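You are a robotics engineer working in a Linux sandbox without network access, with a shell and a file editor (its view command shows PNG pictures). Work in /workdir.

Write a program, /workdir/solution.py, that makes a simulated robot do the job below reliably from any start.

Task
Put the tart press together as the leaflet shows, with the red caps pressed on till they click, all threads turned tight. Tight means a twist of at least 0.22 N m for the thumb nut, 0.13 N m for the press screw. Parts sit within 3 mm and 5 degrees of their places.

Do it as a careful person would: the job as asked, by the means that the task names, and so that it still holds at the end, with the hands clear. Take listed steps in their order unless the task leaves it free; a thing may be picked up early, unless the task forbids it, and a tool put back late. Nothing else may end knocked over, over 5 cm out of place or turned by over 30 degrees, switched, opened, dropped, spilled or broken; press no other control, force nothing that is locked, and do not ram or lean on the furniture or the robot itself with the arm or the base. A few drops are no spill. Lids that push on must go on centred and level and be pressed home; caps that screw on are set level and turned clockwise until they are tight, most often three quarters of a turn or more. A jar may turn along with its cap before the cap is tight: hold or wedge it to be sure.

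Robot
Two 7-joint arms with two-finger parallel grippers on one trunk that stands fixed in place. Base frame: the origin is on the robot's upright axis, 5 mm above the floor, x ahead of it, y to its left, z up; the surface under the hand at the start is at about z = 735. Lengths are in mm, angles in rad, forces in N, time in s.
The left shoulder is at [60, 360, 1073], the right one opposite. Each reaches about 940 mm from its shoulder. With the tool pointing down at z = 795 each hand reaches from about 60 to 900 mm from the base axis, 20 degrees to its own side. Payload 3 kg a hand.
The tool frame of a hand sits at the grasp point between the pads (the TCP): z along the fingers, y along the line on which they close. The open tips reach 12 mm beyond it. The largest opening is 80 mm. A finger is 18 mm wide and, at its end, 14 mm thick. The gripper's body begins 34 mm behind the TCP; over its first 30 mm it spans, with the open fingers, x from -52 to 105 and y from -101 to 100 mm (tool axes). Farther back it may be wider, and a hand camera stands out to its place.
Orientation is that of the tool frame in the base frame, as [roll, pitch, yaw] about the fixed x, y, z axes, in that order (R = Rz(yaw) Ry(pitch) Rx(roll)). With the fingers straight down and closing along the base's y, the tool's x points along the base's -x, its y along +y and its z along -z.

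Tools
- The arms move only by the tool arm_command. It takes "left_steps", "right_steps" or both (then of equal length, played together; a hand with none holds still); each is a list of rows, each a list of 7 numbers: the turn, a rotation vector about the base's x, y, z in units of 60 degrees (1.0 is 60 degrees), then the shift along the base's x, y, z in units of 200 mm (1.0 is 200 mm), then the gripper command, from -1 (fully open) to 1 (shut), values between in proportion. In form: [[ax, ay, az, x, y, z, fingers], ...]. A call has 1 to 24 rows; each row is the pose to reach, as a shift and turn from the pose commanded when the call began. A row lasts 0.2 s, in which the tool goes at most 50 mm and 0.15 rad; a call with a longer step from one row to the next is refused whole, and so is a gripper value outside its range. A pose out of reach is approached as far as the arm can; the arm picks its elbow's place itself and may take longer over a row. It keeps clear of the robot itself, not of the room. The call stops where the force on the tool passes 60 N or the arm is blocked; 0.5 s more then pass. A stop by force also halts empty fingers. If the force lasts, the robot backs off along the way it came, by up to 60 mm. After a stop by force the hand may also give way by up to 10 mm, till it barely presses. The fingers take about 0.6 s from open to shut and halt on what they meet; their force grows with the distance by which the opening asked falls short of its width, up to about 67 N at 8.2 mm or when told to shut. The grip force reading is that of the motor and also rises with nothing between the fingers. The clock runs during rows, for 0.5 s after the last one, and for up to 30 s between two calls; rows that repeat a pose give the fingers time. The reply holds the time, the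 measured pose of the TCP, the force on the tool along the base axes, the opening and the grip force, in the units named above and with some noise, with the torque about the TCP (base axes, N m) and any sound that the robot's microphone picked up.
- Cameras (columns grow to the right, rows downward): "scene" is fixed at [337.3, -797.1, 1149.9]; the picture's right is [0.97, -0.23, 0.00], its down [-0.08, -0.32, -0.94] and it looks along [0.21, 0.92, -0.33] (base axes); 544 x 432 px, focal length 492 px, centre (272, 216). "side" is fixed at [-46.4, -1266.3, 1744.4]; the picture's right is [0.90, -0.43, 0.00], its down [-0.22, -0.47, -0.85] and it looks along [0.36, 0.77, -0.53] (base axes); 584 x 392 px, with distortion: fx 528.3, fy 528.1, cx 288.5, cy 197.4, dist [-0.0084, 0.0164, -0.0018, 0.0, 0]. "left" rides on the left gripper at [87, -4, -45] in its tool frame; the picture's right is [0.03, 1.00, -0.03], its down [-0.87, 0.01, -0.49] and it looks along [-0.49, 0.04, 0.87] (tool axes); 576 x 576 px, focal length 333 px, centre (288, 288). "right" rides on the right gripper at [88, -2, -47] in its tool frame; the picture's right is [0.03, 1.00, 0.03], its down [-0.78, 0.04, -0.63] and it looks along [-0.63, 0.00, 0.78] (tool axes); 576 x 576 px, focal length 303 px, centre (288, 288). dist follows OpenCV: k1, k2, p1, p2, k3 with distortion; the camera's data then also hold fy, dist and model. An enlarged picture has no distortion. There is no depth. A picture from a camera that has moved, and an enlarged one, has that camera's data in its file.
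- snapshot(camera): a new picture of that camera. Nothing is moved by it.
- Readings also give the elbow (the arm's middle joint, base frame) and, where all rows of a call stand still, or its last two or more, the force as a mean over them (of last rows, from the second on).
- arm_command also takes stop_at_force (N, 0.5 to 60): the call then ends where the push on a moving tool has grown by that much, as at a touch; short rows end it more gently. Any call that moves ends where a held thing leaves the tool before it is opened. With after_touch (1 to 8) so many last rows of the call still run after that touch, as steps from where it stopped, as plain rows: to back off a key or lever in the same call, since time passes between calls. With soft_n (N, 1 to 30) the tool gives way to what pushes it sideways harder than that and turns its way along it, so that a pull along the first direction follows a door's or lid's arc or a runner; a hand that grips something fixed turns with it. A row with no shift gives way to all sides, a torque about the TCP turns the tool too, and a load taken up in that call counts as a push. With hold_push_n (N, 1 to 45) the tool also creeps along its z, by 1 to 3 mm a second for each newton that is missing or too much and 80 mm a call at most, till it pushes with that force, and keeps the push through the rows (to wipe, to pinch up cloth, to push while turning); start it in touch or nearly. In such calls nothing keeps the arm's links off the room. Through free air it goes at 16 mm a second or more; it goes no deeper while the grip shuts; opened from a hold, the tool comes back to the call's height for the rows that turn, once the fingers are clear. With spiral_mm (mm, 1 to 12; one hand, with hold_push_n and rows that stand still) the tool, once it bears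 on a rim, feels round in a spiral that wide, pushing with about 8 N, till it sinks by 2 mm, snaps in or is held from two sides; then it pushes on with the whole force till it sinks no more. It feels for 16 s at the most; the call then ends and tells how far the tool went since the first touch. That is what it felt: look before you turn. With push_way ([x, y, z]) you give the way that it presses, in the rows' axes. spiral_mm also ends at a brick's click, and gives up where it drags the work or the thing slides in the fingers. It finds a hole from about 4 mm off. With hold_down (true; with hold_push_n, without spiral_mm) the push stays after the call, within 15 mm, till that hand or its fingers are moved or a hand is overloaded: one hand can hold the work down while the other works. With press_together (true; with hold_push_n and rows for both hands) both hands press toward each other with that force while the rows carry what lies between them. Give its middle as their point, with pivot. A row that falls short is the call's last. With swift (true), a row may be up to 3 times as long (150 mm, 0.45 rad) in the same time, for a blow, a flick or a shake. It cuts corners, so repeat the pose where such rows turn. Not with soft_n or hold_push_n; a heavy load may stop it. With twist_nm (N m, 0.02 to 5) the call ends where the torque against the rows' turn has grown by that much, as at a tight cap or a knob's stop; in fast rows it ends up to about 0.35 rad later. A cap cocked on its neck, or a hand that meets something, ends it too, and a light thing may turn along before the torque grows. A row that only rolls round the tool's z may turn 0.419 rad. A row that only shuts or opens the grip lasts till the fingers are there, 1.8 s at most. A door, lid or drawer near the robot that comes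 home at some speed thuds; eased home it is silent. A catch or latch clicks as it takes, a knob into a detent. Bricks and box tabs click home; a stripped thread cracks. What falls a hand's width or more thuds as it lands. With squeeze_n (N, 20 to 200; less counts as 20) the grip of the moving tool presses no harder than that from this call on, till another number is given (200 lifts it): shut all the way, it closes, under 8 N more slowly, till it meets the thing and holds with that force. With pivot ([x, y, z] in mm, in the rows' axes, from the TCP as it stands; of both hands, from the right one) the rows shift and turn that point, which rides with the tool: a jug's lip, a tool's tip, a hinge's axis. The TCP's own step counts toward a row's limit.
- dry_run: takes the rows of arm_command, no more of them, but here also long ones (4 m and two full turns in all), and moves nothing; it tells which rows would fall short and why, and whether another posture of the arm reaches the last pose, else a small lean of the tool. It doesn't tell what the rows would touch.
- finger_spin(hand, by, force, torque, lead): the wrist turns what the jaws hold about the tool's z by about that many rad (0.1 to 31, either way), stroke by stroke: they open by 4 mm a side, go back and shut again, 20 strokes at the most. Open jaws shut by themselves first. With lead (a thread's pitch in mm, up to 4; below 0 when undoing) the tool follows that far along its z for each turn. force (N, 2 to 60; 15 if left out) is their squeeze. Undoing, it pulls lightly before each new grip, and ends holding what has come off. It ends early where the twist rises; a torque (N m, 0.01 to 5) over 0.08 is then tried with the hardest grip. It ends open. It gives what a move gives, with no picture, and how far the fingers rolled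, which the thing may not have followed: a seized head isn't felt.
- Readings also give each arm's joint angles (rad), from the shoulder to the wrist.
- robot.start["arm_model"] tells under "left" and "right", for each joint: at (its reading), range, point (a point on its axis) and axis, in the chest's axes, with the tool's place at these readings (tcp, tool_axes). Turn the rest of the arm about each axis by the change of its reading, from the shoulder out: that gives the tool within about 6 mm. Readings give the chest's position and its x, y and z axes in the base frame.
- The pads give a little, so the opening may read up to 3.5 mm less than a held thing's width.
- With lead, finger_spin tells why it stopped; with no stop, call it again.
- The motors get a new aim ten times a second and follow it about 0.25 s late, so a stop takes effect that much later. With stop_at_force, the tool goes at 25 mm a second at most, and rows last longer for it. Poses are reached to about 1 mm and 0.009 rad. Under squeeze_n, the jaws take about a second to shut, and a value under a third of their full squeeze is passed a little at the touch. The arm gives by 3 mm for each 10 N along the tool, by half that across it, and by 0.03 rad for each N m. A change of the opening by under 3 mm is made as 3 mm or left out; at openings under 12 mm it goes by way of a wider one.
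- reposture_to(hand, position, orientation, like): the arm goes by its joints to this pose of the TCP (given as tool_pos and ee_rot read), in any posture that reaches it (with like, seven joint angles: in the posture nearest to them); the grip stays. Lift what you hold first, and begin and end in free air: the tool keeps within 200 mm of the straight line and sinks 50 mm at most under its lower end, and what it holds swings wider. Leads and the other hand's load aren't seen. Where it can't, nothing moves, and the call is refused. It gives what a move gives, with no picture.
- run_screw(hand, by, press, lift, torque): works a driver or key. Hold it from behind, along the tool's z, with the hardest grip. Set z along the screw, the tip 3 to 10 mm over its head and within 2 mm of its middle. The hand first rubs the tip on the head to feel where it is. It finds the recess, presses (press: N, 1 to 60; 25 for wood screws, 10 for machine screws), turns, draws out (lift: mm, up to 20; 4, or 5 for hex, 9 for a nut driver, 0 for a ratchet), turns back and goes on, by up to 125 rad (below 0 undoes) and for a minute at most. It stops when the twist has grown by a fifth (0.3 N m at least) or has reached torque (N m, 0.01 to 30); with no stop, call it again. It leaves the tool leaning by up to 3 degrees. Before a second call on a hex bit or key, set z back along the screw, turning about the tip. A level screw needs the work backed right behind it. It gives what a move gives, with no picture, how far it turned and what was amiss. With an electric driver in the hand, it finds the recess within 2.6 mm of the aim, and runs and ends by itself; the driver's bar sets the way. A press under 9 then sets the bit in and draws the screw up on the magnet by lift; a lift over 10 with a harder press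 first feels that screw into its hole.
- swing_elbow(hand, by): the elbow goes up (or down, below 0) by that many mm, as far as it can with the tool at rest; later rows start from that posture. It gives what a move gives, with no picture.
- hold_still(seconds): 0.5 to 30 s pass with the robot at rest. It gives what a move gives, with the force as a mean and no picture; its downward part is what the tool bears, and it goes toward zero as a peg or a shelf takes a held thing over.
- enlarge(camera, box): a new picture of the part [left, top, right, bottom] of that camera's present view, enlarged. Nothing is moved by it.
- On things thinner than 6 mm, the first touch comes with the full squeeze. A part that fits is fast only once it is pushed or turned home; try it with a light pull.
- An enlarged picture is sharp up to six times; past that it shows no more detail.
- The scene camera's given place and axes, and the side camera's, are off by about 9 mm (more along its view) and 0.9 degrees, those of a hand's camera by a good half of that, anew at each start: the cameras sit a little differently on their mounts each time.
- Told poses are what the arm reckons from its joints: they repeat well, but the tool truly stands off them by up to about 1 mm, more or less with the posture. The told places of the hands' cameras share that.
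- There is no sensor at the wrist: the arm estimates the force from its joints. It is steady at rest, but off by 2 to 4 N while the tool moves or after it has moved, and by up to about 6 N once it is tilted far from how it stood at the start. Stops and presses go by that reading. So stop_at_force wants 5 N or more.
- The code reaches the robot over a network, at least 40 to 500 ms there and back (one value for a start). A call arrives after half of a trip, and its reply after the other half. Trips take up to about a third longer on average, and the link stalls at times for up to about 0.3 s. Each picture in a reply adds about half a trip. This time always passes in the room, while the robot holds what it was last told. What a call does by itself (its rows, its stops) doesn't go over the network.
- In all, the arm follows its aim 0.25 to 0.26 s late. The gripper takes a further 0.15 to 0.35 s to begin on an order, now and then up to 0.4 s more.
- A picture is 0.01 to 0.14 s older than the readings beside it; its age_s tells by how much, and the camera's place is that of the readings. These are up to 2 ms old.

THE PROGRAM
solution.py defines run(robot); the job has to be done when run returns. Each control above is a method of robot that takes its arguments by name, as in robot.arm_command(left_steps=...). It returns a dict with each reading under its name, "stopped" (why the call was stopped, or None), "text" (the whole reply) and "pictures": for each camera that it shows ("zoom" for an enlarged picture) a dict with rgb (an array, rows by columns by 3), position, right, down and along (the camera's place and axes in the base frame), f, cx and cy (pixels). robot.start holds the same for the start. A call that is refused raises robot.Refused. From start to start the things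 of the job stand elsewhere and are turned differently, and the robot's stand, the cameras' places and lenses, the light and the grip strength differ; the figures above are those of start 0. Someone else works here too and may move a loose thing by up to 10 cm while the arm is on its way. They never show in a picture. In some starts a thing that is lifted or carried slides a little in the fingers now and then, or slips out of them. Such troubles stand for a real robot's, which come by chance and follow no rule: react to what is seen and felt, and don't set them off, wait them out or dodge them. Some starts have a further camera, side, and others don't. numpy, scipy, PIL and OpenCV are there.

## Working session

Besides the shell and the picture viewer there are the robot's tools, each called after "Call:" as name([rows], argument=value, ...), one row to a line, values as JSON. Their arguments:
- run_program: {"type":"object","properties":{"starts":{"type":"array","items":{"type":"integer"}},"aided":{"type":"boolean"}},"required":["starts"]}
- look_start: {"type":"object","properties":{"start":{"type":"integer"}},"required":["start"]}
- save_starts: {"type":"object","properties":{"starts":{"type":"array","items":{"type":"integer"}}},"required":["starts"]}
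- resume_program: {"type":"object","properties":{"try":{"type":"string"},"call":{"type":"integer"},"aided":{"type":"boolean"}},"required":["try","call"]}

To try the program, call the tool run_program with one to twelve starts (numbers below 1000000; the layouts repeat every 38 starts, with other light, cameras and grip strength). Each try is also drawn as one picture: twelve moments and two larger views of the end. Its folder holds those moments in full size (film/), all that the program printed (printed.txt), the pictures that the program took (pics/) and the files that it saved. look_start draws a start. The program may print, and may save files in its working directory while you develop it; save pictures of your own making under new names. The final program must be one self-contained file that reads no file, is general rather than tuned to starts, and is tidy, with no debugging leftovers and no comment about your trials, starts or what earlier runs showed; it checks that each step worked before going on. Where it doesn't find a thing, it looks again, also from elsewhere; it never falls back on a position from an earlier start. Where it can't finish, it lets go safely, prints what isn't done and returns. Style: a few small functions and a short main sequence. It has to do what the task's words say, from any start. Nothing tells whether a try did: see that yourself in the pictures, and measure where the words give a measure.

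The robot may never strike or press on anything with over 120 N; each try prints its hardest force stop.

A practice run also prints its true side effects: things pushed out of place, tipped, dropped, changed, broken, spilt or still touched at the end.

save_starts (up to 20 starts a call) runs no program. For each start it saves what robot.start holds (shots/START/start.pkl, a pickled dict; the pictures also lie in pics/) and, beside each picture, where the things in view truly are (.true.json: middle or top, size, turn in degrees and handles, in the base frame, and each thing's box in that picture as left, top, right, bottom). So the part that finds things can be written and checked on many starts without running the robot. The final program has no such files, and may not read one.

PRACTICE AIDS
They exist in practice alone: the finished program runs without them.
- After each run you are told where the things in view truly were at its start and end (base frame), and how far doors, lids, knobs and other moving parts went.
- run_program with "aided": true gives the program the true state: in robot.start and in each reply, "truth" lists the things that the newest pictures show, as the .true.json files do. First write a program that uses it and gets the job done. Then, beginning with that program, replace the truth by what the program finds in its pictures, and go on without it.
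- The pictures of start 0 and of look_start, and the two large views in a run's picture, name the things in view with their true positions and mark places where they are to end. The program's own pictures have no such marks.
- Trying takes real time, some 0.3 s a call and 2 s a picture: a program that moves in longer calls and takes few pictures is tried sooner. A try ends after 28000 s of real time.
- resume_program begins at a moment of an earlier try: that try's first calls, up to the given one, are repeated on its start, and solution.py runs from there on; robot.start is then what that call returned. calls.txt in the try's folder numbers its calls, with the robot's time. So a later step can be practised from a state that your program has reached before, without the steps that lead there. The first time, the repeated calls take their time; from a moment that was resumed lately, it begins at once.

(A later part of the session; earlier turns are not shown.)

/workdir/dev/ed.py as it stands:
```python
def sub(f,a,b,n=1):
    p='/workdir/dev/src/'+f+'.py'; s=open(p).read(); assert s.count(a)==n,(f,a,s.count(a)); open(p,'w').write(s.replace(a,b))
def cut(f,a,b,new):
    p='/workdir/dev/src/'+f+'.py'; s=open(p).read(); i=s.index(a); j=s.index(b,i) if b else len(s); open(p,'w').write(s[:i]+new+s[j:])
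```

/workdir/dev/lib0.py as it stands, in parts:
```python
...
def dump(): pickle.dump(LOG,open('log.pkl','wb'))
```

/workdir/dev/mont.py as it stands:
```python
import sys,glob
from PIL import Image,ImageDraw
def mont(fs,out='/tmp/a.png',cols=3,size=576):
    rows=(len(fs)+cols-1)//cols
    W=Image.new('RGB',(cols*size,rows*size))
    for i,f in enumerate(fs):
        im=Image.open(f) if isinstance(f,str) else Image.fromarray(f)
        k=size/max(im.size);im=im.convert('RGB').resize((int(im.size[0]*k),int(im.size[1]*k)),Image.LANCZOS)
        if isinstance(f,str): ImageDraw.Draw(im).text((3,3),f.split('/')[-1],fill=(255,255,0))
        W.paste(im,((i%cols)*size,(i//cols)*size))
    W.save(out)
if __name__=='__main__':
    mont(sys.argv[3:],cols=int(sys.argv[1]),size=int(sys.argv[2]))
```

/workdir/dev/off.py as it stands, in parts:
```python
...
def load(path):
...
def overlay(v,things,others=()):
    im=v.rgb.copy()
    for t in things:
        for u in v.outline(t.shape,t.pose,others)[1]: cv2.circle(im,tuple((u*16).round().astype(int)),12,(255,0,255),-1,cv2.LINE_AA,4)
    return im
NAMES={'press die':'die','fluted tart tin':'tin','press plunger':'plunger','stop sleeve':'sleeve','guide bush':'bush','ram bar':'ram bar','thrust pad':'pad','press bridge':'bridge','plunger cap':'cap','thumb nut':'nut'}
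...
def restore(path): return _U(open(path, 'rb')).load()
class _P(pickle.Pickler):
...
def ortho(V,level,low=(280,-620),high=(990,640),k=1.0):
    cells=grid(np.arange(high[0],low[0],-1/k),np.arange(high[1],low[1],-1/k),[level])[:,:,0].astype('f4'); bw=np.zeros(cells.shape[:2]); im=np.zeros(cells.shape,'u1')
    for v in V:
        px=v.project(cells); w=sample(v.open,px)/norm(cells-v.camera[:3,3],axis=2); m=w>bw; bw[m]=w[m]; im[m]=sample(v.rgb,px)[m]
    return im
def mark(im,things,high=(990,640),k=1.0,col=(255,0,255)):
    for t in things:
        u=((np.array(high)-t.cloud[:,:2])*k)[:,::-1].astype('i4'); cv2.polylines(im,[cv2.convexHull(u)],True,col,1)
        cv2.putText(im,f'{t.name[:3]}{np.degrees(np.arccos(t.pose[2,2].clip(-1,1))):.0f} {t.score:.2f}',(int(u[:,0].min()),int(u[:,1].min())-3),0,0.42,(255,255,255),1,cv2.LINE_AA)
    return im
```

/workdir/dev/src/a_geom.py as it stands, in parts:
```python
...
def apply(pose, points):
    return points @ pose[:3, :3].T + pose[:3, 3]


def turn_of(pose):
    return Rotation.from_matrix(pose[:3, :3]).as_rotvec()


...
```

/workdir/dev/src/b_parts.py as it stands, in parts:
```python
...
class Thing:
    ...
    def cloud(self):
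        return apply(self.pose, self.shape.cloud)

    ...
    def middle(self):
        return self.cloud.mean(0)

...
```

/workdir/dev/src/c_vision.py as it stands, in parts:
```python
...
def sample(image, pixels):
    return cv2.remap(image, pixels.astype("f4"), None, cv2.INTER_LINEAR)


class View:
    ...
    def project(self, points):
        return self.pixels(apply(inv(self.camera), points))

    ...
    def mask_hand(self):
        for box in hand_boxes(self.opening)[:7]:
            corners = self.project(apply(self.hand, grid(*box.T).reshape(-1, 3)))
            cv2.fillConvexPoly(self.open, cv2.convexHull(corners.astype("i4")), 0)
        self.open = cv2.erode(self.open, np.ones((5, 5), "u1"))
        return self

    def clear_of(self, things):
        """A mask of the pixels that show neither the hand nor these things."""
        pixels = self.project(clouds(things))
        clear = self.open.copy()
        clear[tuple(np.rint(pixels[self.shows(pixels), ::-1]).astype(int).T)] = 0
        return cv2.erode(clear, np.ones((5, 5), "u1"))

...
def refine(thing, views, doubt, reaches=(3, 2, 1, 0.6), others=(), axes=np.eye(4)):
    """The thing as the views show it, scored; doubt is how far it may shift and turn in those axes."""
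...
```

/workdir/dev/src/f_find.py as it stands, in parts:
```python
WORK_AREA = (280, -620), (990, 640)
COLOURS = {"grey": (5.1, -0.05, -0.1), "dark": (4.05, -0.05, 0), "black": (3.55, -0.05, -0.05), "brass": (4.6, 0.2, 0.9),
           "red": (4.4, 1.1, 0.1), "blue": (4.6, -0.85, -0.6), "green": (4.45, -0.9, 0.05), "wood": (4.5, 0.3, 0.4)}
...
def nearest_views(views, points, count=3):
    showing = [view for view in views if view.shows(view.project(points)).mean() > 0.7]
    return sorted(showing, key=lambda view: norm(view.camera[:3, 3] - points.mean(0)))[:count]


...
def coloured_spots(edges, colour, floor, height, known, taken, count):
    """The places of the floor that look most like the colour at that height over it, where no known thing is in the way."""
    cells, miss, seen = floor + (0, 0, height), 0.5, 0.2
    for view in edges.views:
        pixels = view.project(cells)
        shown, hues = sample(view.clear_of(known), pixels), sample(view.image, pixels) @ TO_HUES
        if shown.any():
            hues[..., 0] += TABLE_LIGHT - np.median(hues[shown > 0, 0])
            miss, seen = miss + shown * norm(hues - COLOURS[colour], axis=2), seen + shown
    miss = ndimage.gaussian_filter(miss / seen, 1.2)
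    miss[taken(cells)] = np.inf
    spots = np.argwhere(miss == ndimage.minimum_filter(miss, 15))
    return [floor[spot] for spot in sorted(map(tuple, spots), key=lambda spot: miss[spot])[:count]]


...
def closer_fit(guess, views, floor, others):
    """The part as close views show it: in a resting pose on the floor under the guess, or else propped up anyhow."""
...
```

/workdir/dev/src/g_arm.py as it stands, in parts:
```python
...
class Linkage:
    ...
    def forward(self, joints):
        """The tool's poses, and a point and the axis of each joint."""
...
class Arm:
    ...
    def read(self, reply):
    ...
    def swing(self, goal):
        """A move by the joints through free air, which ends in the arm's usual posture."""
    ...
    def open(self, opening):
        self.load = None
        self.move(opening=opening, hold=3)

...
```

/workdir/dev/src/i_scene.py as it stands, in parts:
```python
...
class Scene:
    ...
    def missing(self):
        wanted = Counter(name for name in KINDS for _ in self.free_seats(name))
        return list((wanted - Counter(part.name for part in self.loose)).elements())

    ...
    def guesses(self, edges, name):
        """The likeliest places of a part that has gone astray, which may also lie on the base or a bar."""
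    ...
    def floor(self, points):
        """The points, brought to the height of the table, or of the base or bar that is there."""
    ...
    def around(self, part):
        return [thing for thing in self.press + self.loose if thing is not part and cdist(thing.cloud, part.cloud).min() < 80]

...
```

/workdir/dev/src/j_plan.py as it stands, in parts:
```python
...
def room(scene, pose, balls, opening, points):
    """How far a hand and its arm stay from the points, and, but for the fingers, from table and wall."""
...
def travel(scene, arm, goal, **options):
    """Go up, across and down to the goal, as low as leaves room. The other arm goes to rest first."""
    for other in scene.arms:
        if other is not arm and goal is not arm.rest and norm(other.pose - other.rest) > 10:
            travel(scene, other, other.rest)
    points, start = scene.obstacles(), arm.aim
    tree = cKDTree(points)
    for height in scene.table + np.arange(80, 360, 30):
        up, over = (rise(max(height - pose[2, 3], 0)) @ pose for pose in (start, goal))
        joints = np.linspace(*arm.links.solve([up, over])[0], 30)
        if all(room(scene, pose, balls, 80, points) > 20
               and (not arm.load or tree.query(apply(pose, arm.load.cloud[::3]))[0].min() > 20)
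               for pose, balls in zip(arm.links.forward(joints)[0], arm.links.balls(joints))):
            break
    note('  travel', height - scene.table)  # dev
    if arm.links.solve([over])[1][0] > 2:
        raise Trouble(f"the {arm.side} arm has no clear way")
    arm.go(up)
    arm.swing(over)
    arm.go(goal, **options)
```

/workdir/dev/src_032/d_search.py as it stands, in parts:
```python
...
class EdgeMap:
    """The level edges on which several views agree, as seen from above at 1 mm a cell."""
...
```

Call:
run_program(starts=[7,8,9,10], aided=true)

```text
start 7: the program ran to its end; ended at 792 s after 483 calls; force stops 0; side effects: press bush was dropped, not set down; picture: runs/034_start7/film.png
truly, at the start (base frame, mm): press die middle [503.0, -248.0, 744.0], turned 147.0 degrees; fluted tart tin middle [677.0, -268.0, 744.0], turned -27.0 degrees; press plunger middle [645.0, 287.0, 763.0], turned -3.0 degrees; stop sleeve middle [415.0, -116.0, 756.0], turned -9.0 degrees; guide bush middle [556.0, -288.0, 745.0], turned 81.0 degrees; press die middle [787.0, 176.0, 744.0], turned -82.0 degrees; fluted tart tin middle [494.0, -54.0, 744.0], turned 4.0 degrees; press plunger middle [563.0, 245.0, 763.0], turned 24.0 degrees; stop sleeve middle [825.0, -241.0, 756.0], turned 155.0 degrees; guide bush middle [698.0, 404.0, 745.0], turned 141.0 degrees; ram bar middle [762.0, -27.0, 741.0], turned 100.0 degrees; thrust pad middle [459.0, -18.0, 744.0], turned 154.0 degrees; press bridge middle [684.0, 104.0, 743.0], turned 99.0 degrees; plunger cap middle [713.0, -191.0, 744.0], turned -159.0 degrees; thumb nut middle [425.0, 187.0, 743.0], turned 137.0 degrees; plunger cap middle [653.0, -197.0, 744.0], turned 2.0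 degrees
truly, at the end (base frame, mm): press die middle [503.0, -248.0, 744.0], turned 147.0 degrees; fluted tart tin middle [679.0, -270.0, 744.0], turned -27.0 degrees; press plunger middle [645.0, 287.0, 763.0], turned -3.0 degrees; stop sleeve middle [415.0, -116.0, 756.0], turned -9.0 degrees; guide bush middle [531.0, -75.0, 745.0], turned -2.0 degrees; press die middle [523.0, 360.0, 744.0], turned 149.0 degrees; fluted tart tin middle [630.0, 100.0, 763.0], turned 64.0 degrees; press plunger middle [837.0, -168.0, 759.0], turned -18.0 degrees; stop sleeve middle [825.0, -241.0, 756.0], turned 155.0 degrees; guide bush middle [695.0, 404.0, 745.0], turned 140.0 degrees; ram bar middle [762.0, -27.0, 741.0], turned 100.0 degrees; thrust pad middle [456.0, -19.0, 744.0], turned 153.0 degrees; press bridge middle [684.0, 104.0, 743.0], turned 99.0 degrees; plunger cap middle [395.0, 148.0, 745.0], turned 138.0 degrees; thumb nut middle [425.0, 187.0, 743.0], turned 137.0 degrees; plunger cap middle [653.0, -194.0, 744.0], turned 2.0 degrees

start 8: the program ran to its end; ended at 852 s after 443 calls; force stops 0; side effects: press die was dropped, not set down; picture: runs/034_start8/film.png
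truly, at the start (base frame, mm): press die middle [446.0, -85.0, 748.0], turned 53.0 degrees; fluted tart tin middle [551.0, -311.0, 747.0], turned -158.0 degrees; press plunger middle [677.0, -300.0, 767.0], turned 145.0 degrees; stop sleeve middle [410.0, 101.0, 760.0], turned 113.0 degrees; guide bush middle [352.0, -41.0, 749.0], turned 138.0 degrees; press die middle [444.0, -255.0, 748.0], turned 111.0 degrees; fluted tart tin middle [525.0, 262.0, 747.0], turned -110.0 degrees; press plunger middle [772.0, -314.0, 767.0], turned 127.0 degrees; stop sleeve middle [842.0, 222.0, 760.0], turned 40.0 degrees; guide bush middle [403.0, -439.0, 749.0], turned -64.0 degrees; ram bar middle [750.0, -84.0, 745.0], turned -99.0 degrees; thrust pad middle [752.0, 206.0, 748.0], turned 102.0 degrees; press bridge middle [681.0, -41.0, 747.0], turned 88.0 degrees; plunger cap middle [685.0, 189.0, 747.0], turned 168.0 degrees; thumb nut middle [566.0, -230.0, 747.0], turned 1.0 degrees; plunger cap middle [721.0, -410.0, 747.0], turned -150.0 degrees
truly, at the end (base frame, mm): press die middle [613.0, -355.0, 766.0], turned -67.0 degrees; fluted tart tin middle [485.0, -4.0, 748.0], turned 22.0 degrees; press plunger middle [699.0, -298.0, 767.0], turned 145.0 degrees; stop sleeve middle [410.0, 101.0, 760.0], turned 113.0 degrees; guide bush middle [348.0, 3.0, 749.0], turned -128.0 degrees; press die middle [444.0, -257.0, 748.0], turned 110.0 degrees; fluted tart tin middle [630.0, 356.0, 747.0], turned -133.0 degrees; press plunger middle [785.0, -393.0, 767.0], turned 126.0 degrees; stop sleeve middle [841.0, 222.0, 760.0], turned 40.0 degrees; guide bush middle [403.0, -439.0, 749.0], turned -64.0 degrees; ram bar middle [750.0, -84.0, 745.0], turned -99.0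 degrees; thrust pad middle [683.0, 402.0, 747.0], turned 161.0 degrees; press bridge middle [681.0, -41.0, 747.0], turned 87.0 degrees; plunger cap middle [620.0, -110.0, 768.0], turned -158.0 degrees; thumb nut middle [451.0, -212.0, 747.0], turned -162.0 degrees; plunger cap middle [721.0, -410.0, 747.0], turned -150.0 degrees

start 9: the program ran to its end; ended at 819 s after 431 calls; force stops 0; side effects: press punch was dropped, not set down; picture: runs/034_start9/film.png
truly, at the start (base frame, mm): press die middle [873.0, -316.0, 748.0], turned -7.0 degrees; fluted tart tin middle [504.0, -30.0, 748.0], turned -46.0 degrees; press plunger middle [651.0, 179.0, 767.0], turned -39.0 degrees; stop sleeve middle [765.0, -254.0, 760.0], turned 73.0 degrees; guide bush middle [454.0, 199.0, 749.0], turned -155.0 degrees; press die middle [521.0, 55.0, 748.0], turned 50.0 degrees; fluted tart tin middle [799.0, 240.0, 748.0], turned -180.0 degrees; press plunger middle [708.0, 285.0, 767.0], turned 61.0 degrees; stop sleeve middle [792.0, -299.0, 760.0], turned 114.0 degrees; guide bush middle [668.0, -430.0, 749.0], turned -106.0 degrees; ram bar middle [807.0, -18.0, 745.0], turned 104.0 degrees; thrust pad middle [535.0, -430.0, 748.0], turned -65.0 degrees; press bridge middle [708.0, -26.0, 747.0], turned -100.0 degrees; plunger cap middle [456.0, -136.0, 748.0], turned 45.0 degrees; thumb nut middle [721.0, -248.0, 747.0], turned 143.0 degrees; plunger cap middle [657.0, -276.0, 748.0], turned -91.0 degrees
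truly, at the end (base frame, mm): press die middle [873.0, -316.0, 748.0], turned -7.0 degrees; fluted tart tin middle [855.0, 345.0, 748.0], turned 66.0 degrees; press plunger middle [562.0, 239.0, 763.0], turned -85.0 degrees; stop sleeve middle [765.0, -254.0, 760.0], turned 73.0 degrees; guide bush middle [454.0, 198.0, 749.0], turned -155.0 degrees; press die middle [531.0, 376.0, 766.0], turned -113.0 degrees; fluted tart tin middle [799.0, 240.0, 748.0], turned -180.0 degrees; press plunger middle [711.0, 280.0, 767.0], turned 57.0 degrees; stop sleeve middle [810.0, -210.0, 760.0], turned 114.0 degrees; guide bush middle [676.0, -131.0, 762.0], turned 169.0 degrees; ram bar middle [807.0, -18.0, 745.0], turned 104.0 degrees; thrust pad middle [629.0, -345.0, 749.0], turned -40.0 degrees; press bridge middle [709.0, -26.0, 747.0], turned -100.0 degrees; plunger cap middle [456.0, -136.0, 748.0], turned 45.0 degrees; thumb nut middle [726.0, 118.0, 754.0], turned -31.0 degrees; plunger cap middle [657.0, -276.0, 748.0], turned -91.0 degrees

start 10: the program ran to its end; ended at 483 s after 264 calls; force stops 0; side effects: press tin was dropped, not set down; picture: runs/034_start10/film.png
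truly, at the start (base frame, mm): press die middle [701.0, 333.0, 749.0], turned -30.0 degrees; fluted tart tin middle [765.0, 373.0, 748.0], turned 48.0 degrees; press plunger middle [674.0, 229.0, 768.0], turned -171.0 degrees; stop sleeve middle [730.0, -253.0, 761.0], turned 26.0 degrees; guide bush middle [467.0, -137.0, 750.0], turned -174.0 degrees; press die middle [695.0, -191.0, 749.0], turned 165.0 degrees; fluted tart tin middle [522.0, 311.0, 748.0], turned -11.0 degrees; press plunger middle [466.0, 239.0, 768.0], turned -7.0 degrees; stop sleeve middle [430.0, 66.0, 761.0], turned -132.0 degrees; guide bush middle [652.0, 44.0, 750.0], turned -171.0 degrees; ram bar middle [702.0, 46.0, 745.0], turned -88.0 degrees; thrust pad middle [793.0, -142.0, 748.0], turned -176.0 degrees; press bridge middle [752.0, 59.0, 747.0], turned -88.0 degrees; plunger cap middle [761.0, -315.0, 748.0], turned -28.0 degrees; thumb nut middle [517.0, 30.0, 747.0], turned 13.0 degrees; plunger cap middle [662.0, -63.0, 748.0], turned 157.0 degrees
truly, at the end (base frame, mm):
```

```bash
cd /workdir && rm dev/exp.py; for s in 7 8 9 10; do echo -- $s; grep -E "skip|inspect|Error|File|  move|posture|end sim" runs/034_start$s/notes.txt | cut -c1-120 | head -30; done; cat > /tmp/x.py <<'E'
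exec(open('/workdir/dev/off.py').read())
import re
def second(st):
    A=load(f'runs/034_start{st}/log.pkl')[0]; k=[int(l.split()[0]) for l in open(f'runs/034_start{st}/notes.txt') if '== keep' in l][1]
    return A[:7]+A[10:17],[v for v in A if v.tag>k][:14],[v for v in A if v.tag>k][14:]
for st in (8,):
    F,V,C=second(st)
    print([round(float(norm(a.told-b.told)),2) for a,b in zip(V,F)])
    print([round(float(norm(turn_of(a.told@inv(b.told))))*333,2) for a,b in zip(V,F)])
    ims=[]
    for k in (1,4,7,11):
        d=norm(V[k].image-F[k].image,axis=2); print(np.percentile(d,[50,90,99]))
        ims+= [V[k].rgb[...,::-1], np.dstack([(np.tanh(d**2*20)*255).astype('u1')]*3)]
    cv2.imwrite('/tmp/a.png',cv2.resize(np.vstack([np.hstack(ims[0::2]),np.hstack(ims[1::2])]),None,fx=.7,fy=.7,interpolation=cv2.INTER_AREA))
E
python3 /tmp/x.py
```

```text
-- 7
90    move left [-34.46 -0.56 35.31] [-0.15 1.00 -1.40] [0.90 1.30 -0.40]
91    move left [-29.95 -0.80 32.35] [-0.87 -1.00 -0.70] [1.40 2.40 -0.40]
91 skip the left hand did not get where it was sent
104 skip the right arm has no clear way
114 skip the right arm has no clear way
137 skip the right arm has no clear way
152 skip the robot refused a move: it found no way there; nothing moved
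167 skip the robot refused a move: it found no way there; nothing moved
190 skip the right arm has no clear way
219 skip the right arm has no clear way
284 inspect press die [503.00 -248.00 744.00]
303 inspect fluted tart tin [679.00 -270.00 744.00]
319 inspect stop sleeve [415.00 -116.00 756.00]
325   posture [0.43 0.07 0.17 2.63 -0.02 0.46 -0.95] ([[ 0.62  0.06 -0.02  2.63  0.    0.45 -0.97]] [0.00])
329   posture [0.50 0.06 0.10 2.63 -0.01 0.45 -2.53] ([[ 0.62  0.06 -0.02  2.63  0.    0.45 -2.54]] [0.00])
331 inspect guide bush [531.00 -75.00 745.00]
343 inspect press die [523.00 360.00 744.00]
362 inspect fluted tart tin [630.00 100.00 763.00]
378 inspect press plunger [837.00 -168.00 759.00]
397 inspect stop sleeve [825.00 -241.00 756.00]
413 inspect guide bush [695.00 404.00 745.00]
432 inspect plunger cap [395.00 148.00 745.00]
448 inspect thumb nut [425.00 187.00 743.00]
450   posture [0.58 0.04 -0.14 2.72 0.02 0.38 0.43] ([[ 0.46  0.04 -0.01  2.72  0.    0.38  0.44]] [0.22])
454   posture [0.53 0.00 -0.20 2.77 -0.00 0.37 1.90] ([[ 0.33 -0.    0.    2.77  0.    0.37  1.9 ]] [0.86])
464 inspect plunger cap [653.00 -194.00 744.00]
483 == end sim 792.10 real 526.11
-- 8
91   posture [0.08 0.02 -0.13 2.20 1.07 0.34 -1.37] ([[-0.06  0.02 -0.01  2.19  1.09  0.38 -1.4 ]] [0.25])
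91 skip the left arm did not get where it was sent
92    move left [-3.44 -7.24 2.29] [-20.72 2.91 6.73] [-0.40 1.00 0.80]
99 skip the plunger is not where it was
139 skip something is in the way of the die
154 skip the robot refused a move: it found no way there; nothing moved
182 skip the robot refused a move: it found no way there; nothing moved
195 skip the robot refused a move: it found no way there; nothing moved
270 inspect press die [613.00 -355.00 766.00]
289 inspect fluted tart tin [485.00 -4.00 748.00]
304 inspect press plunger [699.00 -298.00 767.00]
323 inspect guide bush [348.00 3.00 749.00]
338 inspect fluted tart tin [630.00 356.00 747.00]
354 inspect press plunger [785.00 -393.00 767.00]
373 inspect stop sleeve [841.00 222.00 760.00]
392 inspect thrust pad [683.00 402.00 747.00]
408 inspect plunger cap [620.00 -110.00 768.00]
427 inspect thumb nut [451.00 -212.00 747.00]
437   posture [0.18 0.06 0.17 2.67 -0.02 0.41 -2.76] ([[ 0.38  0.06 -0.02  2.67  0.    0.41 -2.78]] [0.13])
443 == end sim 850.80 real 551.79
-- 9
71 skip the sleeve is not between the fingers
87 skip the robot refused a move: it found no way there; nothing moved
99   posture [0.17 0.01 -0.27 2.20 1.09 0.39 -1.41] ([[-0.09  0.01 -0.    2.21  1.09  0.39 -1.41]] [0.19])
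139 skip the right arm has no clear way
191 skip the left arm has no clear way
256 inspect fluted tart tin [855.00 345.00 748.00]
275 inspect press plunger [562.00 239.00 763.00]
291 inspect stop sleeve [765.00 -254.00 760.00]
310 inspect guide bush [454.00 198.00 749.00]
329 inspect press die [531.00 376.00 766.00]
345 inspect press plunger [711.00 280.00 767.00]
361 inspect stop sleeve [810.00 -210.00 760.00]
380 inspect guide bush [676.00 -131.00 762.00]
396 inspect thrust pad [629.00 -345.00 749.00]
412 inspect thumb nut [726.00 118.00 754.00]
431 == end sim 818.40 real 531.93
-- 10
71 skip the cap is not between the fingers
84 skip the left arm has no clear way
138   posture [-0.08 -0.07 -0.08 2.82 2.23 0.50 -2.71] ([[-0.18 -0.07  0.02  2.82  2.23  0.5  -2.7 ]] [0.10])
152 skip the left arm has no clear way
199 skip the robot refused a move: it found no way there; nothing moved
264 == end sim 482.30 real 366.37
[0.66, 0.91, 0.25, 0.99, 1.02, 0.51, 0.37, 0.33, 0.17, 0.3, 0.67, 1.32, 1.05, 0.51]
[2.52, 1.1, 1.75, 0.47, 1.4, 1.79, 0.96, 1.7, 1.41, 0.41, 0.89, 2.17, 1.0, 1.03]
[0.16 0.24 1.42]
[0.1  0.33 1.65]
[0.1  0.33 1.1 ]
[0.06 0.41 1.43]
```

View /tmp/a.png

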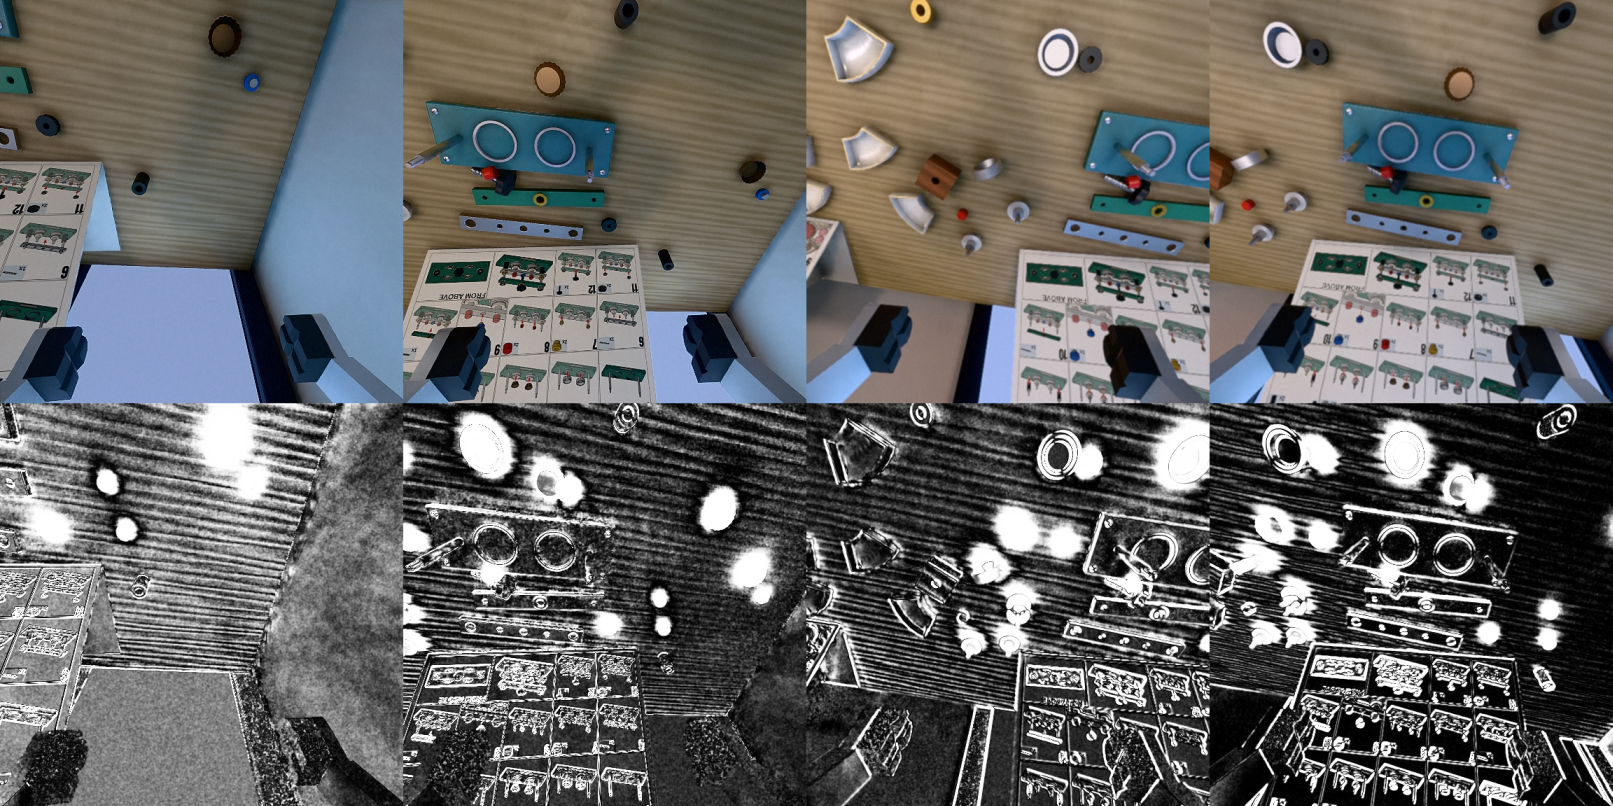

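View /workdir/runs/034_start10/film.png

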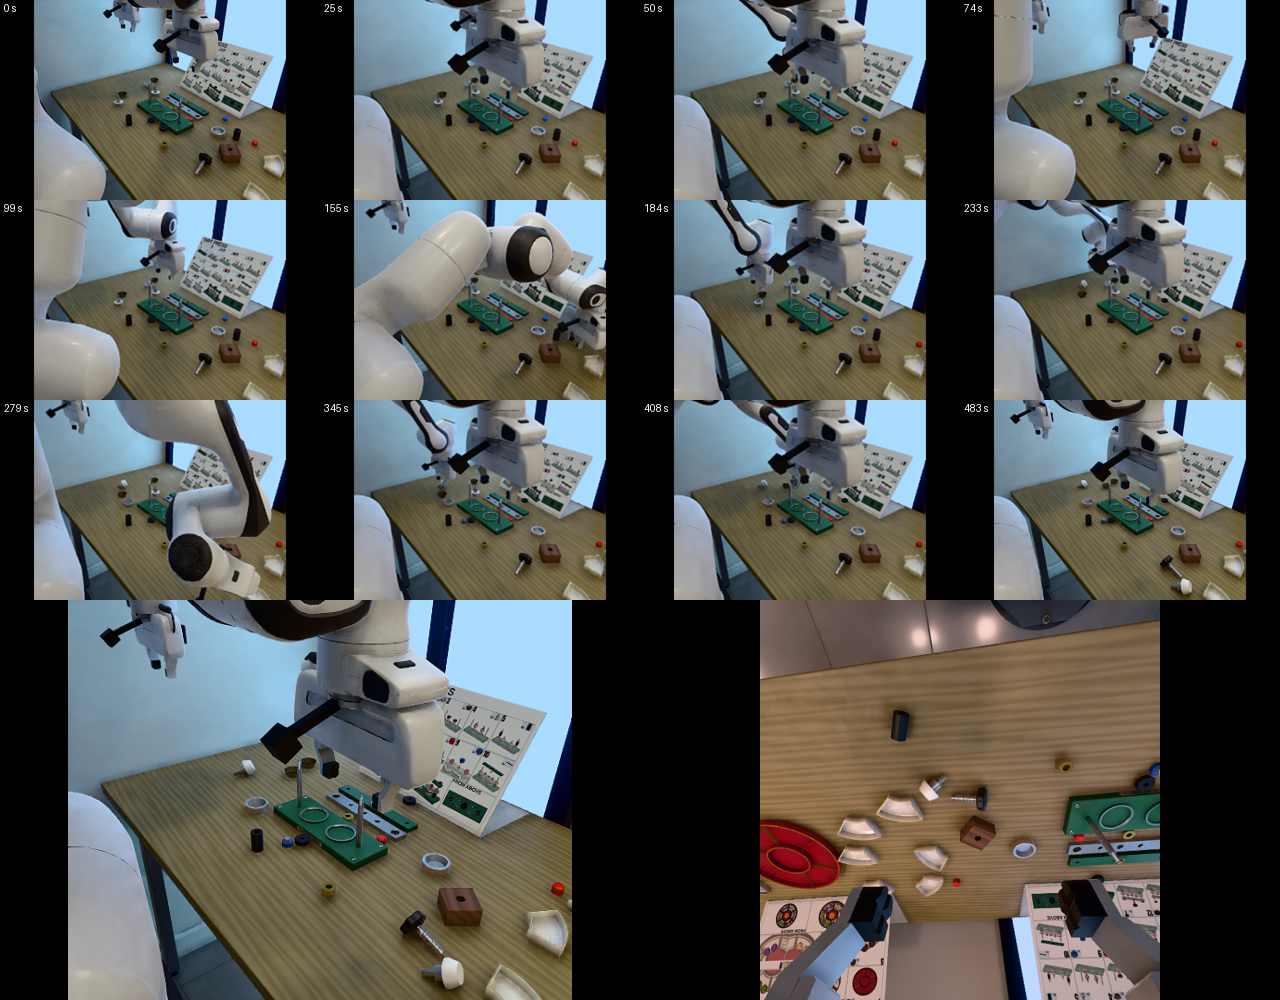

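```bash
cd /workdir && grep -v "travel" runs/034_start10/notes.txt | tail -22 | cut -c1-150; python3 - <<'E'
import pickle
L=pickle.load(open('/workdir/runs/034_start10/log.pkl','rb')); print([(l['tag'],len(l['truth'])) for l in L[-24:]])
E
```

```text
152 skip the left arm has no clear way
160   loose pad [-0.61 -0.62 -0.01] 0.90
163   held pad [0.43 0.14 0.19] [0.04 -2.11 0.04] 0.93 0.95 
164   gripped -1.35 [-0.80 2.40 2.10]
169    * arm_command {'heard': 'thud'}
169 dropped pad [581.36 84.57]
176   loose tin [0.29 0.04 -0.05] 0.72
179   held tin [-0.50 -0.05 0.01] [0.10 2.46 0.02] 0.67 0.69 
180   gripped -0.01 [-0.60 0.10 0.10]
185    * arm_command {'heard': 'thud'}
185 dropped tin [648.11 346.99]
192   loose die [-0.32 -0.39 -0.12] 0.96
195   held die [-0.38 -0.01 0.29] [0.04 3.53 0.04] 0.93 0.93 
196   gripped -0.33 [-0.10 1.30 2.40]
199 skip the robot refused a move: it found no way there; nothing moved
207   loose plunger [0.25 -0.05 0.02] 0.69
210   held plunger [0.69 0.06 0.09] [0.11 13.85 0.02] 0.63 0.63 
211   gripped -0.67 [-0.30 -0.60 -0.10]
216    * arm_command {'heard': 'thud'}
216 dropped plunger [558.59 -42.40]
222 == keep  sim 423.40 real 334.18
264 == end sim 482.30 real 366.37
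[(147, 16), (150, 16), (160, 16), (163, 16), (176, 0), (179, 0), (192, 0), (195, 0), (207, 0), (210, 0), (225, 0), (228, 0), (231, 0), (234, 0), (237, 0), (240, 0), (243, 0), (246, 0), (249, 0), (252, 0), (255, 0), (258, 0), (261, 0), (264, 0)]
```

```bash
cd /workdir && python3 - <<'E'
exec(open('dev/ed.py').read())
sub('c_vision','''    def clear_of(self, things):''','''    def compare(self, earlier):
        """Let only that be striking which has changed since an earlier image from this place."""
        image, window = self.image - np.median(self.image - earlier, (0, 1)), np.ones((5, 5))
        change = norm(image - image.clip(cv2.erode(earlier, window), cv2.dilate(earlier, window)), axis=2)
        self.striking = np.tanh(cv2.morphologyEx(change, cv2.MORPH_CLOSE, window) ** 2 * 12) * (0.4 + 0.6 * self.striking)

    def clear_of(self, things):''')
sub('f_find','''            miss, seen = miss + shown * norm(hues - COLOURS[colour], axis=2), seen + shown''','''            miss += shown * (norm(hues - COLOURS[colour], axis=2) - sample(view.striking, pixels))
            seen += shown''')
sub('j_plan','''        if all(room(scene, pose, balls, 80, points) > 20
               and (not arm.load or tree.query(apply(pose, arm.load.cloud[::3]))[0].min() > 20)
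               for pose, balls in zip(arm.links.forward(joints)[0], arm.links.balls(joints))):''','''        path = arm.links.forward(joints)[0]
        if all(room(scene, pose, balls, 80, points) > 20
               and (not arm.load or tree.query(apply(pose, arm.load.cloud[::3]))[0].min() > 20)
               for pose, balls in zip(path, arm.links.balls(joints))):''')
sub('j_plan','''    arm.swing(over)
''','''    try:
        arm.swing(over)
    except Trouble:         # too wide a sweep for one move
        note('  in legs')  # dev
        for pose in [*path[7:-3:7], over]:
            arm.swing(pose)
''')
E
cat >> dev/off.py <<'E'
def second(st,run='034'):
    A=load(f'runs/{run}_start{st}/log.pkl')[0]; k=[int(l.split()[0]) for l in open(f'runs/{run}_start{st}/notes.txt') if '== keep' in l][1]
    return A[:7]+A[10:17],[v.mask_hand() for v in A if v.tag>k][:14],[v.mask_hand() for v in A if v.tag>k][14:]
E
cat > dev/t8.py <<'E'
# search for dropped parts in the drop experiment (survey views only)
exec(open('/workdir/dev/off.py').read())
def note(*a): pass
for st in map(int,sys.argv[1:]):
    sc=restore(glob.glob(f'runs/034_start{st}/s06*.pkl')[0]); F,V,C=second(st); del C
    T=list(pickle.load(open(f'runs/034_start{st}/seen.pkl','rb')).values())
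    for v,f in zip(V,F): v.compare(f.image)
    del F
    E=EdgeMap(V,sc.table,*WORK_AREA); S=[refine(p,nearest_views(V,p.cloud),(1,1,0,0,0,0),(1.5,1)).score for p in sc.loose]
    print(st,'there',' '.join(f'{p.name[:3]}{s:.2f}' for s,p in sorted(zip(S,sc.loose),key=lambda x:x[0])))
    sc.loose=[p for p,s in zip(sc.loose,S) if s>.3]; old=list(sc.loose); sec=[]
    def tag(g):
        t=min([t for t in T if NAMES[t['name']]==g.name],key=lambda t:norm(g.middle[:2]-t['centre'][:2]),default=None)
        return f"*{t['tilt']}" if t and norm(g.middle[:2]-t['centre'][:2])<15 else ''
    for name in sc.missing():
        t0=time.time(); G=sc.guesses(E,name); print(' ',name,*[f'({g.middle[0]:.0f},{g.middle[1]:.0f})t{np.degrees(np.arccos(g.pose[2,2].clip(-1,1))):.0f} {g.score:.2f}{tag(g)}' for g in G],f'{time.time()-t0:.0f}s',flush=True)
        sc.loose.append(([g for g in G if tag(g)]+G)[0]); sec+=G
    im=ortho(V,sc.table+10,(280,-520),(950,600)); mark(im,sc.loose[len(old):],(950,600)); cv2.imwrite(f'/tmp/d{st}.png',im[...,::-1]); sc.sec=sec; sc.old=old; _P(open(f'/workdir/dev/drop{st}.pkl','wb')).dump(sc)
E
export OMP_NUM_THREADS=1; (python3 dev/t8.py 7 8 > /tmp/o1 2>&1 & python3 dev/t8.py 9 10 > /tmp/o2 2>&1; wait); cat /tmp/o1 /tmp/o2
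```

```text
7 there tin-0.02 plu-0.02 cap-0.01 bus-0.01 die0.02 scr0.09 cap0.56 plu0.70 tin0.70 bus0.77 ram0.77 pad0.79 die0.82 bri0.83 nut0.85 nut0.86 sle0.89 sle0.91
  die (522,359)t0 2.31*0 (838,-161)t180 1.25 (848,-294)t90 1.00 7s
  tin (630,99)t0 2.34*0 (866,-307)t70 1.48 (537,-70)t70 1.20 6s
  plunger (835,-164)t68 1.31*68 (859,-299)t68 0.88 (511,-62)t68 0.75 13s
  bush (531,-75)t0 2.39*0 (486,359)t68 1.48 (395,148)t180 1.33 11s
  cap (395,147)t0 2.04*88 (853,-293)t90 1.13 (875,-296)t180 1.01 5s
  screw (858,-303)t73 1.64 (535,-68)t73 0.69 (603,-107)t180 0.19 12s
8 there nut-0.04 plu-0.02 nut-0.00 plu0.00 tin0.00 bus0.01 cap0.01 die0.01 pad0.02 tin0.02 scr0.32 cap0.71 bus0.74 ram0.75 bri0.80 die0.80 sle0.87 sle0.92
  die (607,-354)t90 1.39*90 (783,-399)t180 1.28 (699,-298)t0 1.21 7s
  tin (629,355)t0 2.35*0 (484,-5)t180 2.13*180 (743,90)t180 1.76 6s
  tin (484,-5)t180 2.13*180 (743,90)t180 1.76 (786,-394)t0 1.57 7s
  plunger (785,-394)t0 1.70*0 (699,-298)t0 1.66*0 (456,-211)t0 0.97 14s
  plunger (699,-298)t0 1.66*0 (456,-211)t0 0.97 (681,393)t0 0.88 13s
  bush (347,3)t180 2.36*180 (743,88)t0 1.62 (451,-213)t0 1.57 11s
  cap (617,-114)t90 1.59*86 (681,401)t0 1.37 (455,-207)t0 1.34 5s
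  pad (682,402)t180 2.33*180 (744,84)t0 1.76 (455,-208)t0 1.53 9s
  nut (746,90)t0 2.49 (450,-212)t0 2.20*0 (682,-41)t0 0.84 6s
  nut (746,90)t0 2.49 (682,-41)t0 0.84 (669,-299)t90 0.80 6s
9 there sle-0.02 tin-0.01 nut-0.00 plu0.01 die0.01 nut0.02 bus0.03 pad0.04 plu0.10 scr0.45 die0.74 bri0.74 bus0.76 ram0.78 cap0.81 tin0.82 cap0.88 sle0.92
  die (528,377)t90 1.86*90 (847,344)t0 1.30 (910,365)t180 1.02 7s
  tin (854,344)t0 2.55*0 (911,353)t180 1.71 (810,-212)t70 1.60 6s
  plunger (712,280)t0 1.48*0 (567,237)t68 1.24*68 (903,351)t114 0.84 13s
  plunger (567,237)t68 1.24*68 (903,351)t114 0.84 (624,-339)t68 0.83 13s
  sleeve (811,-209)t180 2.81*0 (680,-129)t90 1.28 (895,353)t90 1.21 6s
  bush (677,-128)t68 1.79*67 (910,351)t0 1.60 (504,373)t90 1.30 10s
  pad (628,-346)t58 2.45*52 (916,356)t58 1.92 (721,117)t0 1.33 9s
  nut (915,354)t0 2.51 (725,117)t90 2.04*90 (503,373)t90 1.38 6s
  nut (915,354)t0 2.51 (503,373)t90 1.38 (555,61)t90 0.95 6s
10 there scr-0.04 sle-0.01 plu-0.01 tin-0.01 plu-0.01 tin-0.00 nut0.00 cap0.02 die0.02 pad0.03 nut0.73 bus0.78 die0.81 cap0.84 bus0.85 ram0.86 bri0.86 sle0.92
  die (508,218)t0 2.46 (484,-388)t90 1.24 (562,401)t90 1.15 8s
  tin (753,359)t0 2.38 (683,332)t0 2.36 (369,-435)t70 1.83 6s
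  tin (683,332)t0 2.36 (369,-435)t70 1.83 (836,30)t180 1.64 6s
  plunger (494,-391)t114 1.65 (573,409)t114 1.47 (488,45)t0 0.85 14s
  plunger (573,409)t114 1.47 (488,45)t0 0.85 (844,32)t114 0.83 14s
  sleeve (368,-430)t90 2.48 (840,32)t90 1.41 (517,-295)t180 1.37 6s
  cap (831,-371)t0 2.29 (489,45)t0 2.03 (842,25)t0 1.21 5s
  pad (490,45)t180 2.59 (838,38)t0 1.67 (513,-295)t0 1.21 9s
  nut (838,31)t0 2.54 (517,-298)t0 1.51 (535,-44)t90 1.24 6s
  screw (525,-305)t73 1.61 (712,349)t73 0.79 (556,387)t73 0.73 12s
```

```bash
cd /workdir && cat > dev/t9.py <<'E'
# close fits of dropped parts
exec(open('/workdir/dev/off.py').read())
import re
def note(*a): LAST[:]=a[1:]
LAST=[]
for st in map(int,sys.argv[1:]):
    sc=restore(f'dev/drop{st}.pkl'); C=second(st)[2]; T=list(pickle.load(open(f'runs/034_start{st}/seen.pkl','rb')).values())
    I=[(int(l.split()[0]),np.array([float(x) for x in re.findall(r'-?\d+\.\d+',l)])) for l in open(f'runs/034_start{st}/notes.txt') if 'inspect' in l]+[(9999,0)]
    for (a,at),(b,_) in zip(I,I[1:]):
        t=min(T,key=lambda t:norm(at-t['centre'])); V=[v for v in C if a<v.tag<=b]
        G=[g for g in sc.loose if g not in sc.old and g.name==NAMES[t['name']] and norm((g.middle-at)[:2])<15]
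        if not G or not V: continue
        g=G[0]; t0=time.time(); s=closer_fit(g,V,sc.floor(g.middle),sc.around(g)); c=(s.cloud.min(0)+s.cloud.max(0))/2
        print(st,g.name,len(V),'true',t['tilt'],f'got {np.degrees(np.arccos(s.pose[2,2].clip(-1,1))):.0f} {s.score:.2f}',(c-at).round(1),np.array(LAST[0]).round(2).tolist(),f'{time.time()-t0:.0f}s',flush=True)
        ims=[]
        for v in V:
            u=v.project(at[None])[0]; ims.append(cv2.getRectSubPix(overlay(v,[s],sc.around(g)),(130,130),tuple(map(float,u))))
        cv2.imwrite(f'/tmp/c_{st}_{a}.png',np.hstack((ims*4)[:4])[...,::-1])
E
rm -f /tmp/c_*; export OMP_NUM_THREADS=1; (python3 dev/t9.py 7 9 > /tmp/o1 2>&1 & python3 dev/t9.py 8 > /tmp/o2 2>&1; wait); cat /tmp/o1 /tmp/o2; cat > /tmp/m.py <<'E'
import cv2,glob,numpy as np
I=[cv2.imread(f) for f in sorted(glob.glob('/tmp/c_*'))]; I+=[I[0]*0]*(-len(I)%3)
cv2.imwrite('/tmp/a.png',np.vstack([np.hstack(I[k:k+3]) for k in range(0,len(I),3)]))
E
python3 /tmp/m.py
```

```text
7 bush 3 true 0 got 0 0.75 [-0.   0.  -0.2] [[1.0, 0.33, 0.75, 167.0], [1.0, 0.45, 0.76, 171.0]] 8s
7 die 4 true 0 got 0 0.75 [-0.4 -0.1 -0.1] [[1.0, 0.29, 0.75, 408.0], [1.0, 0.18, 0.75, 408.0]] 11s
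7 tin 4 true 0 got 0 0.69 [-0.1 -0.2 -0.7] [[1.0, 0.19, 0.69, 279.0], [1.0, 0.14, 0.7, 280.0]] 9s
7 plunger 4 true 68 got 68 0.37 [-5.   4.2 -4.4] [[0.38, 0.57, 0.37, 61.0], [-0.93, -17.55, 0.28, -7.0]] 16s
7 cap 4 true 88 got 90 0.67 [0.6 0.6 0. ] [[0.0, 0.02, 0.67, 149.0], [0.94, -2.67, 0.49, 82.0]] 7s
9 tin 4 true 0 got 0 0.71 [-0.3  0.3 -0.6] [[1.0, -0.54, 0.71, 323.0], [1.0, -1.05, 0.71, 324.0]] 10s
9 plunger 4 true 68 got 68 0.44 [ 3.5 -4.6 -4.2] [[0.38, 0.08, 0.44, 118.0], [-0.93, -19.59, 0.25, -25.0]] 15s
9 die 4 true 90 got 90 0.63 [ 0.4  0.2 -0.7] [[0.0, -0.35, 0.63, 209.0], [0.1, -1.55, 0.4, 64.0]] 11s
9 plunger 4 true 0 got 0 0.66 [ 0.2  0.1 -0.2] [[1.0, -0.3, 0.66, 333.0], [1.0, -0.47, 0.66, 329.0]] 14s
9 sleeve 4 true 0 got 180 0.93 [0.6 0.5 1.1] [[-1.0, 0.69, 0.93, 347.0], [1.0, 0.87, 0.93, 349.0]] 9s
9 bush 4 true 67 got 68 0.62 [1.3 0.6 2.5] [[0.37, 0.41, 0.62, 170.0], [0.37, 1.9, 0.63, 177.0]] 10s
9 pad 4 true 52 got 58 0.65 [-0.6 -1.3  2.5] [[0.53, 0.25, 0.65, 161.0], [0.93, -4.17, 0.67, 172.0]] 9s
9 nut 4 true 90 got 90 0.63 [-1.1 -1.5 -0.4] [[0.0, -0.23, 0.63, 185.0], [0.02, -0.58, 0.65, 195.0]] 10s
8 die 4 true 90 got 90 0.53 [-0.7  0.  -0.5] [[0.0, 0.32, 0.53, 151.0], [-0.79, 3.07, 0.23, -36.0]] 12s
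8 tin 3 true 180 got 180 0.71 [-0.6 -0.1 -0.6] [[-1.0, 0.31, 0.71, 140.0], [-1.0, 0.02, 0.71, 140.0]] 8s
8 plunger 4 true 0 got 0 0.62 [-0.2  0.1  0.1] [[1.0, 0.44, 0.62, 274.0], [1.0, 1.01, 0.66, 319.0]] 16s
8 bush 3 true 180 got 180 0.73 [-0.7  0.5 -0.7] [[-1.0, -0.18, 0.73, 217.0], [-1.0, -0.46, 0.73, 219.0]] 7s
8 tin 4 true 0 got 0 0.66 [-1.  -0.5  0.2] [[1.0, 0.13, 0.66, 289.0], [1.0, 0.02, 0.67, 293.0]] 10s
8 plunger 4 true 0 got 0 0.62 [-0.2  0.1  0.3] [[1.0, 0.62, 0.62, 269.0], [1.0, 1.15, 0.66, 318.0]] 16s
8 pad 4 true 180 got 180 0.80 [-0.7  0.2  0.2] [[-1.0, 0.04, 0.8, 246.0], [-1.0, -0.09, 0.8, 246.0]] 9s
8 cap 4 true 86 got 37 0.37 [-2.2 -1.5  5.1] [[-0.0, -0.02, 0.31, 0.0], [0.8, 22.24, 0.37, 28.0]] 4s
8 nut 4 true 0 got 0 0.81 [-0.4  0.3 -0.4] [[1.0, 0.42, 0.81, 231.0], [1.0, 0.7, 0.81, 232.0]] 10s
```

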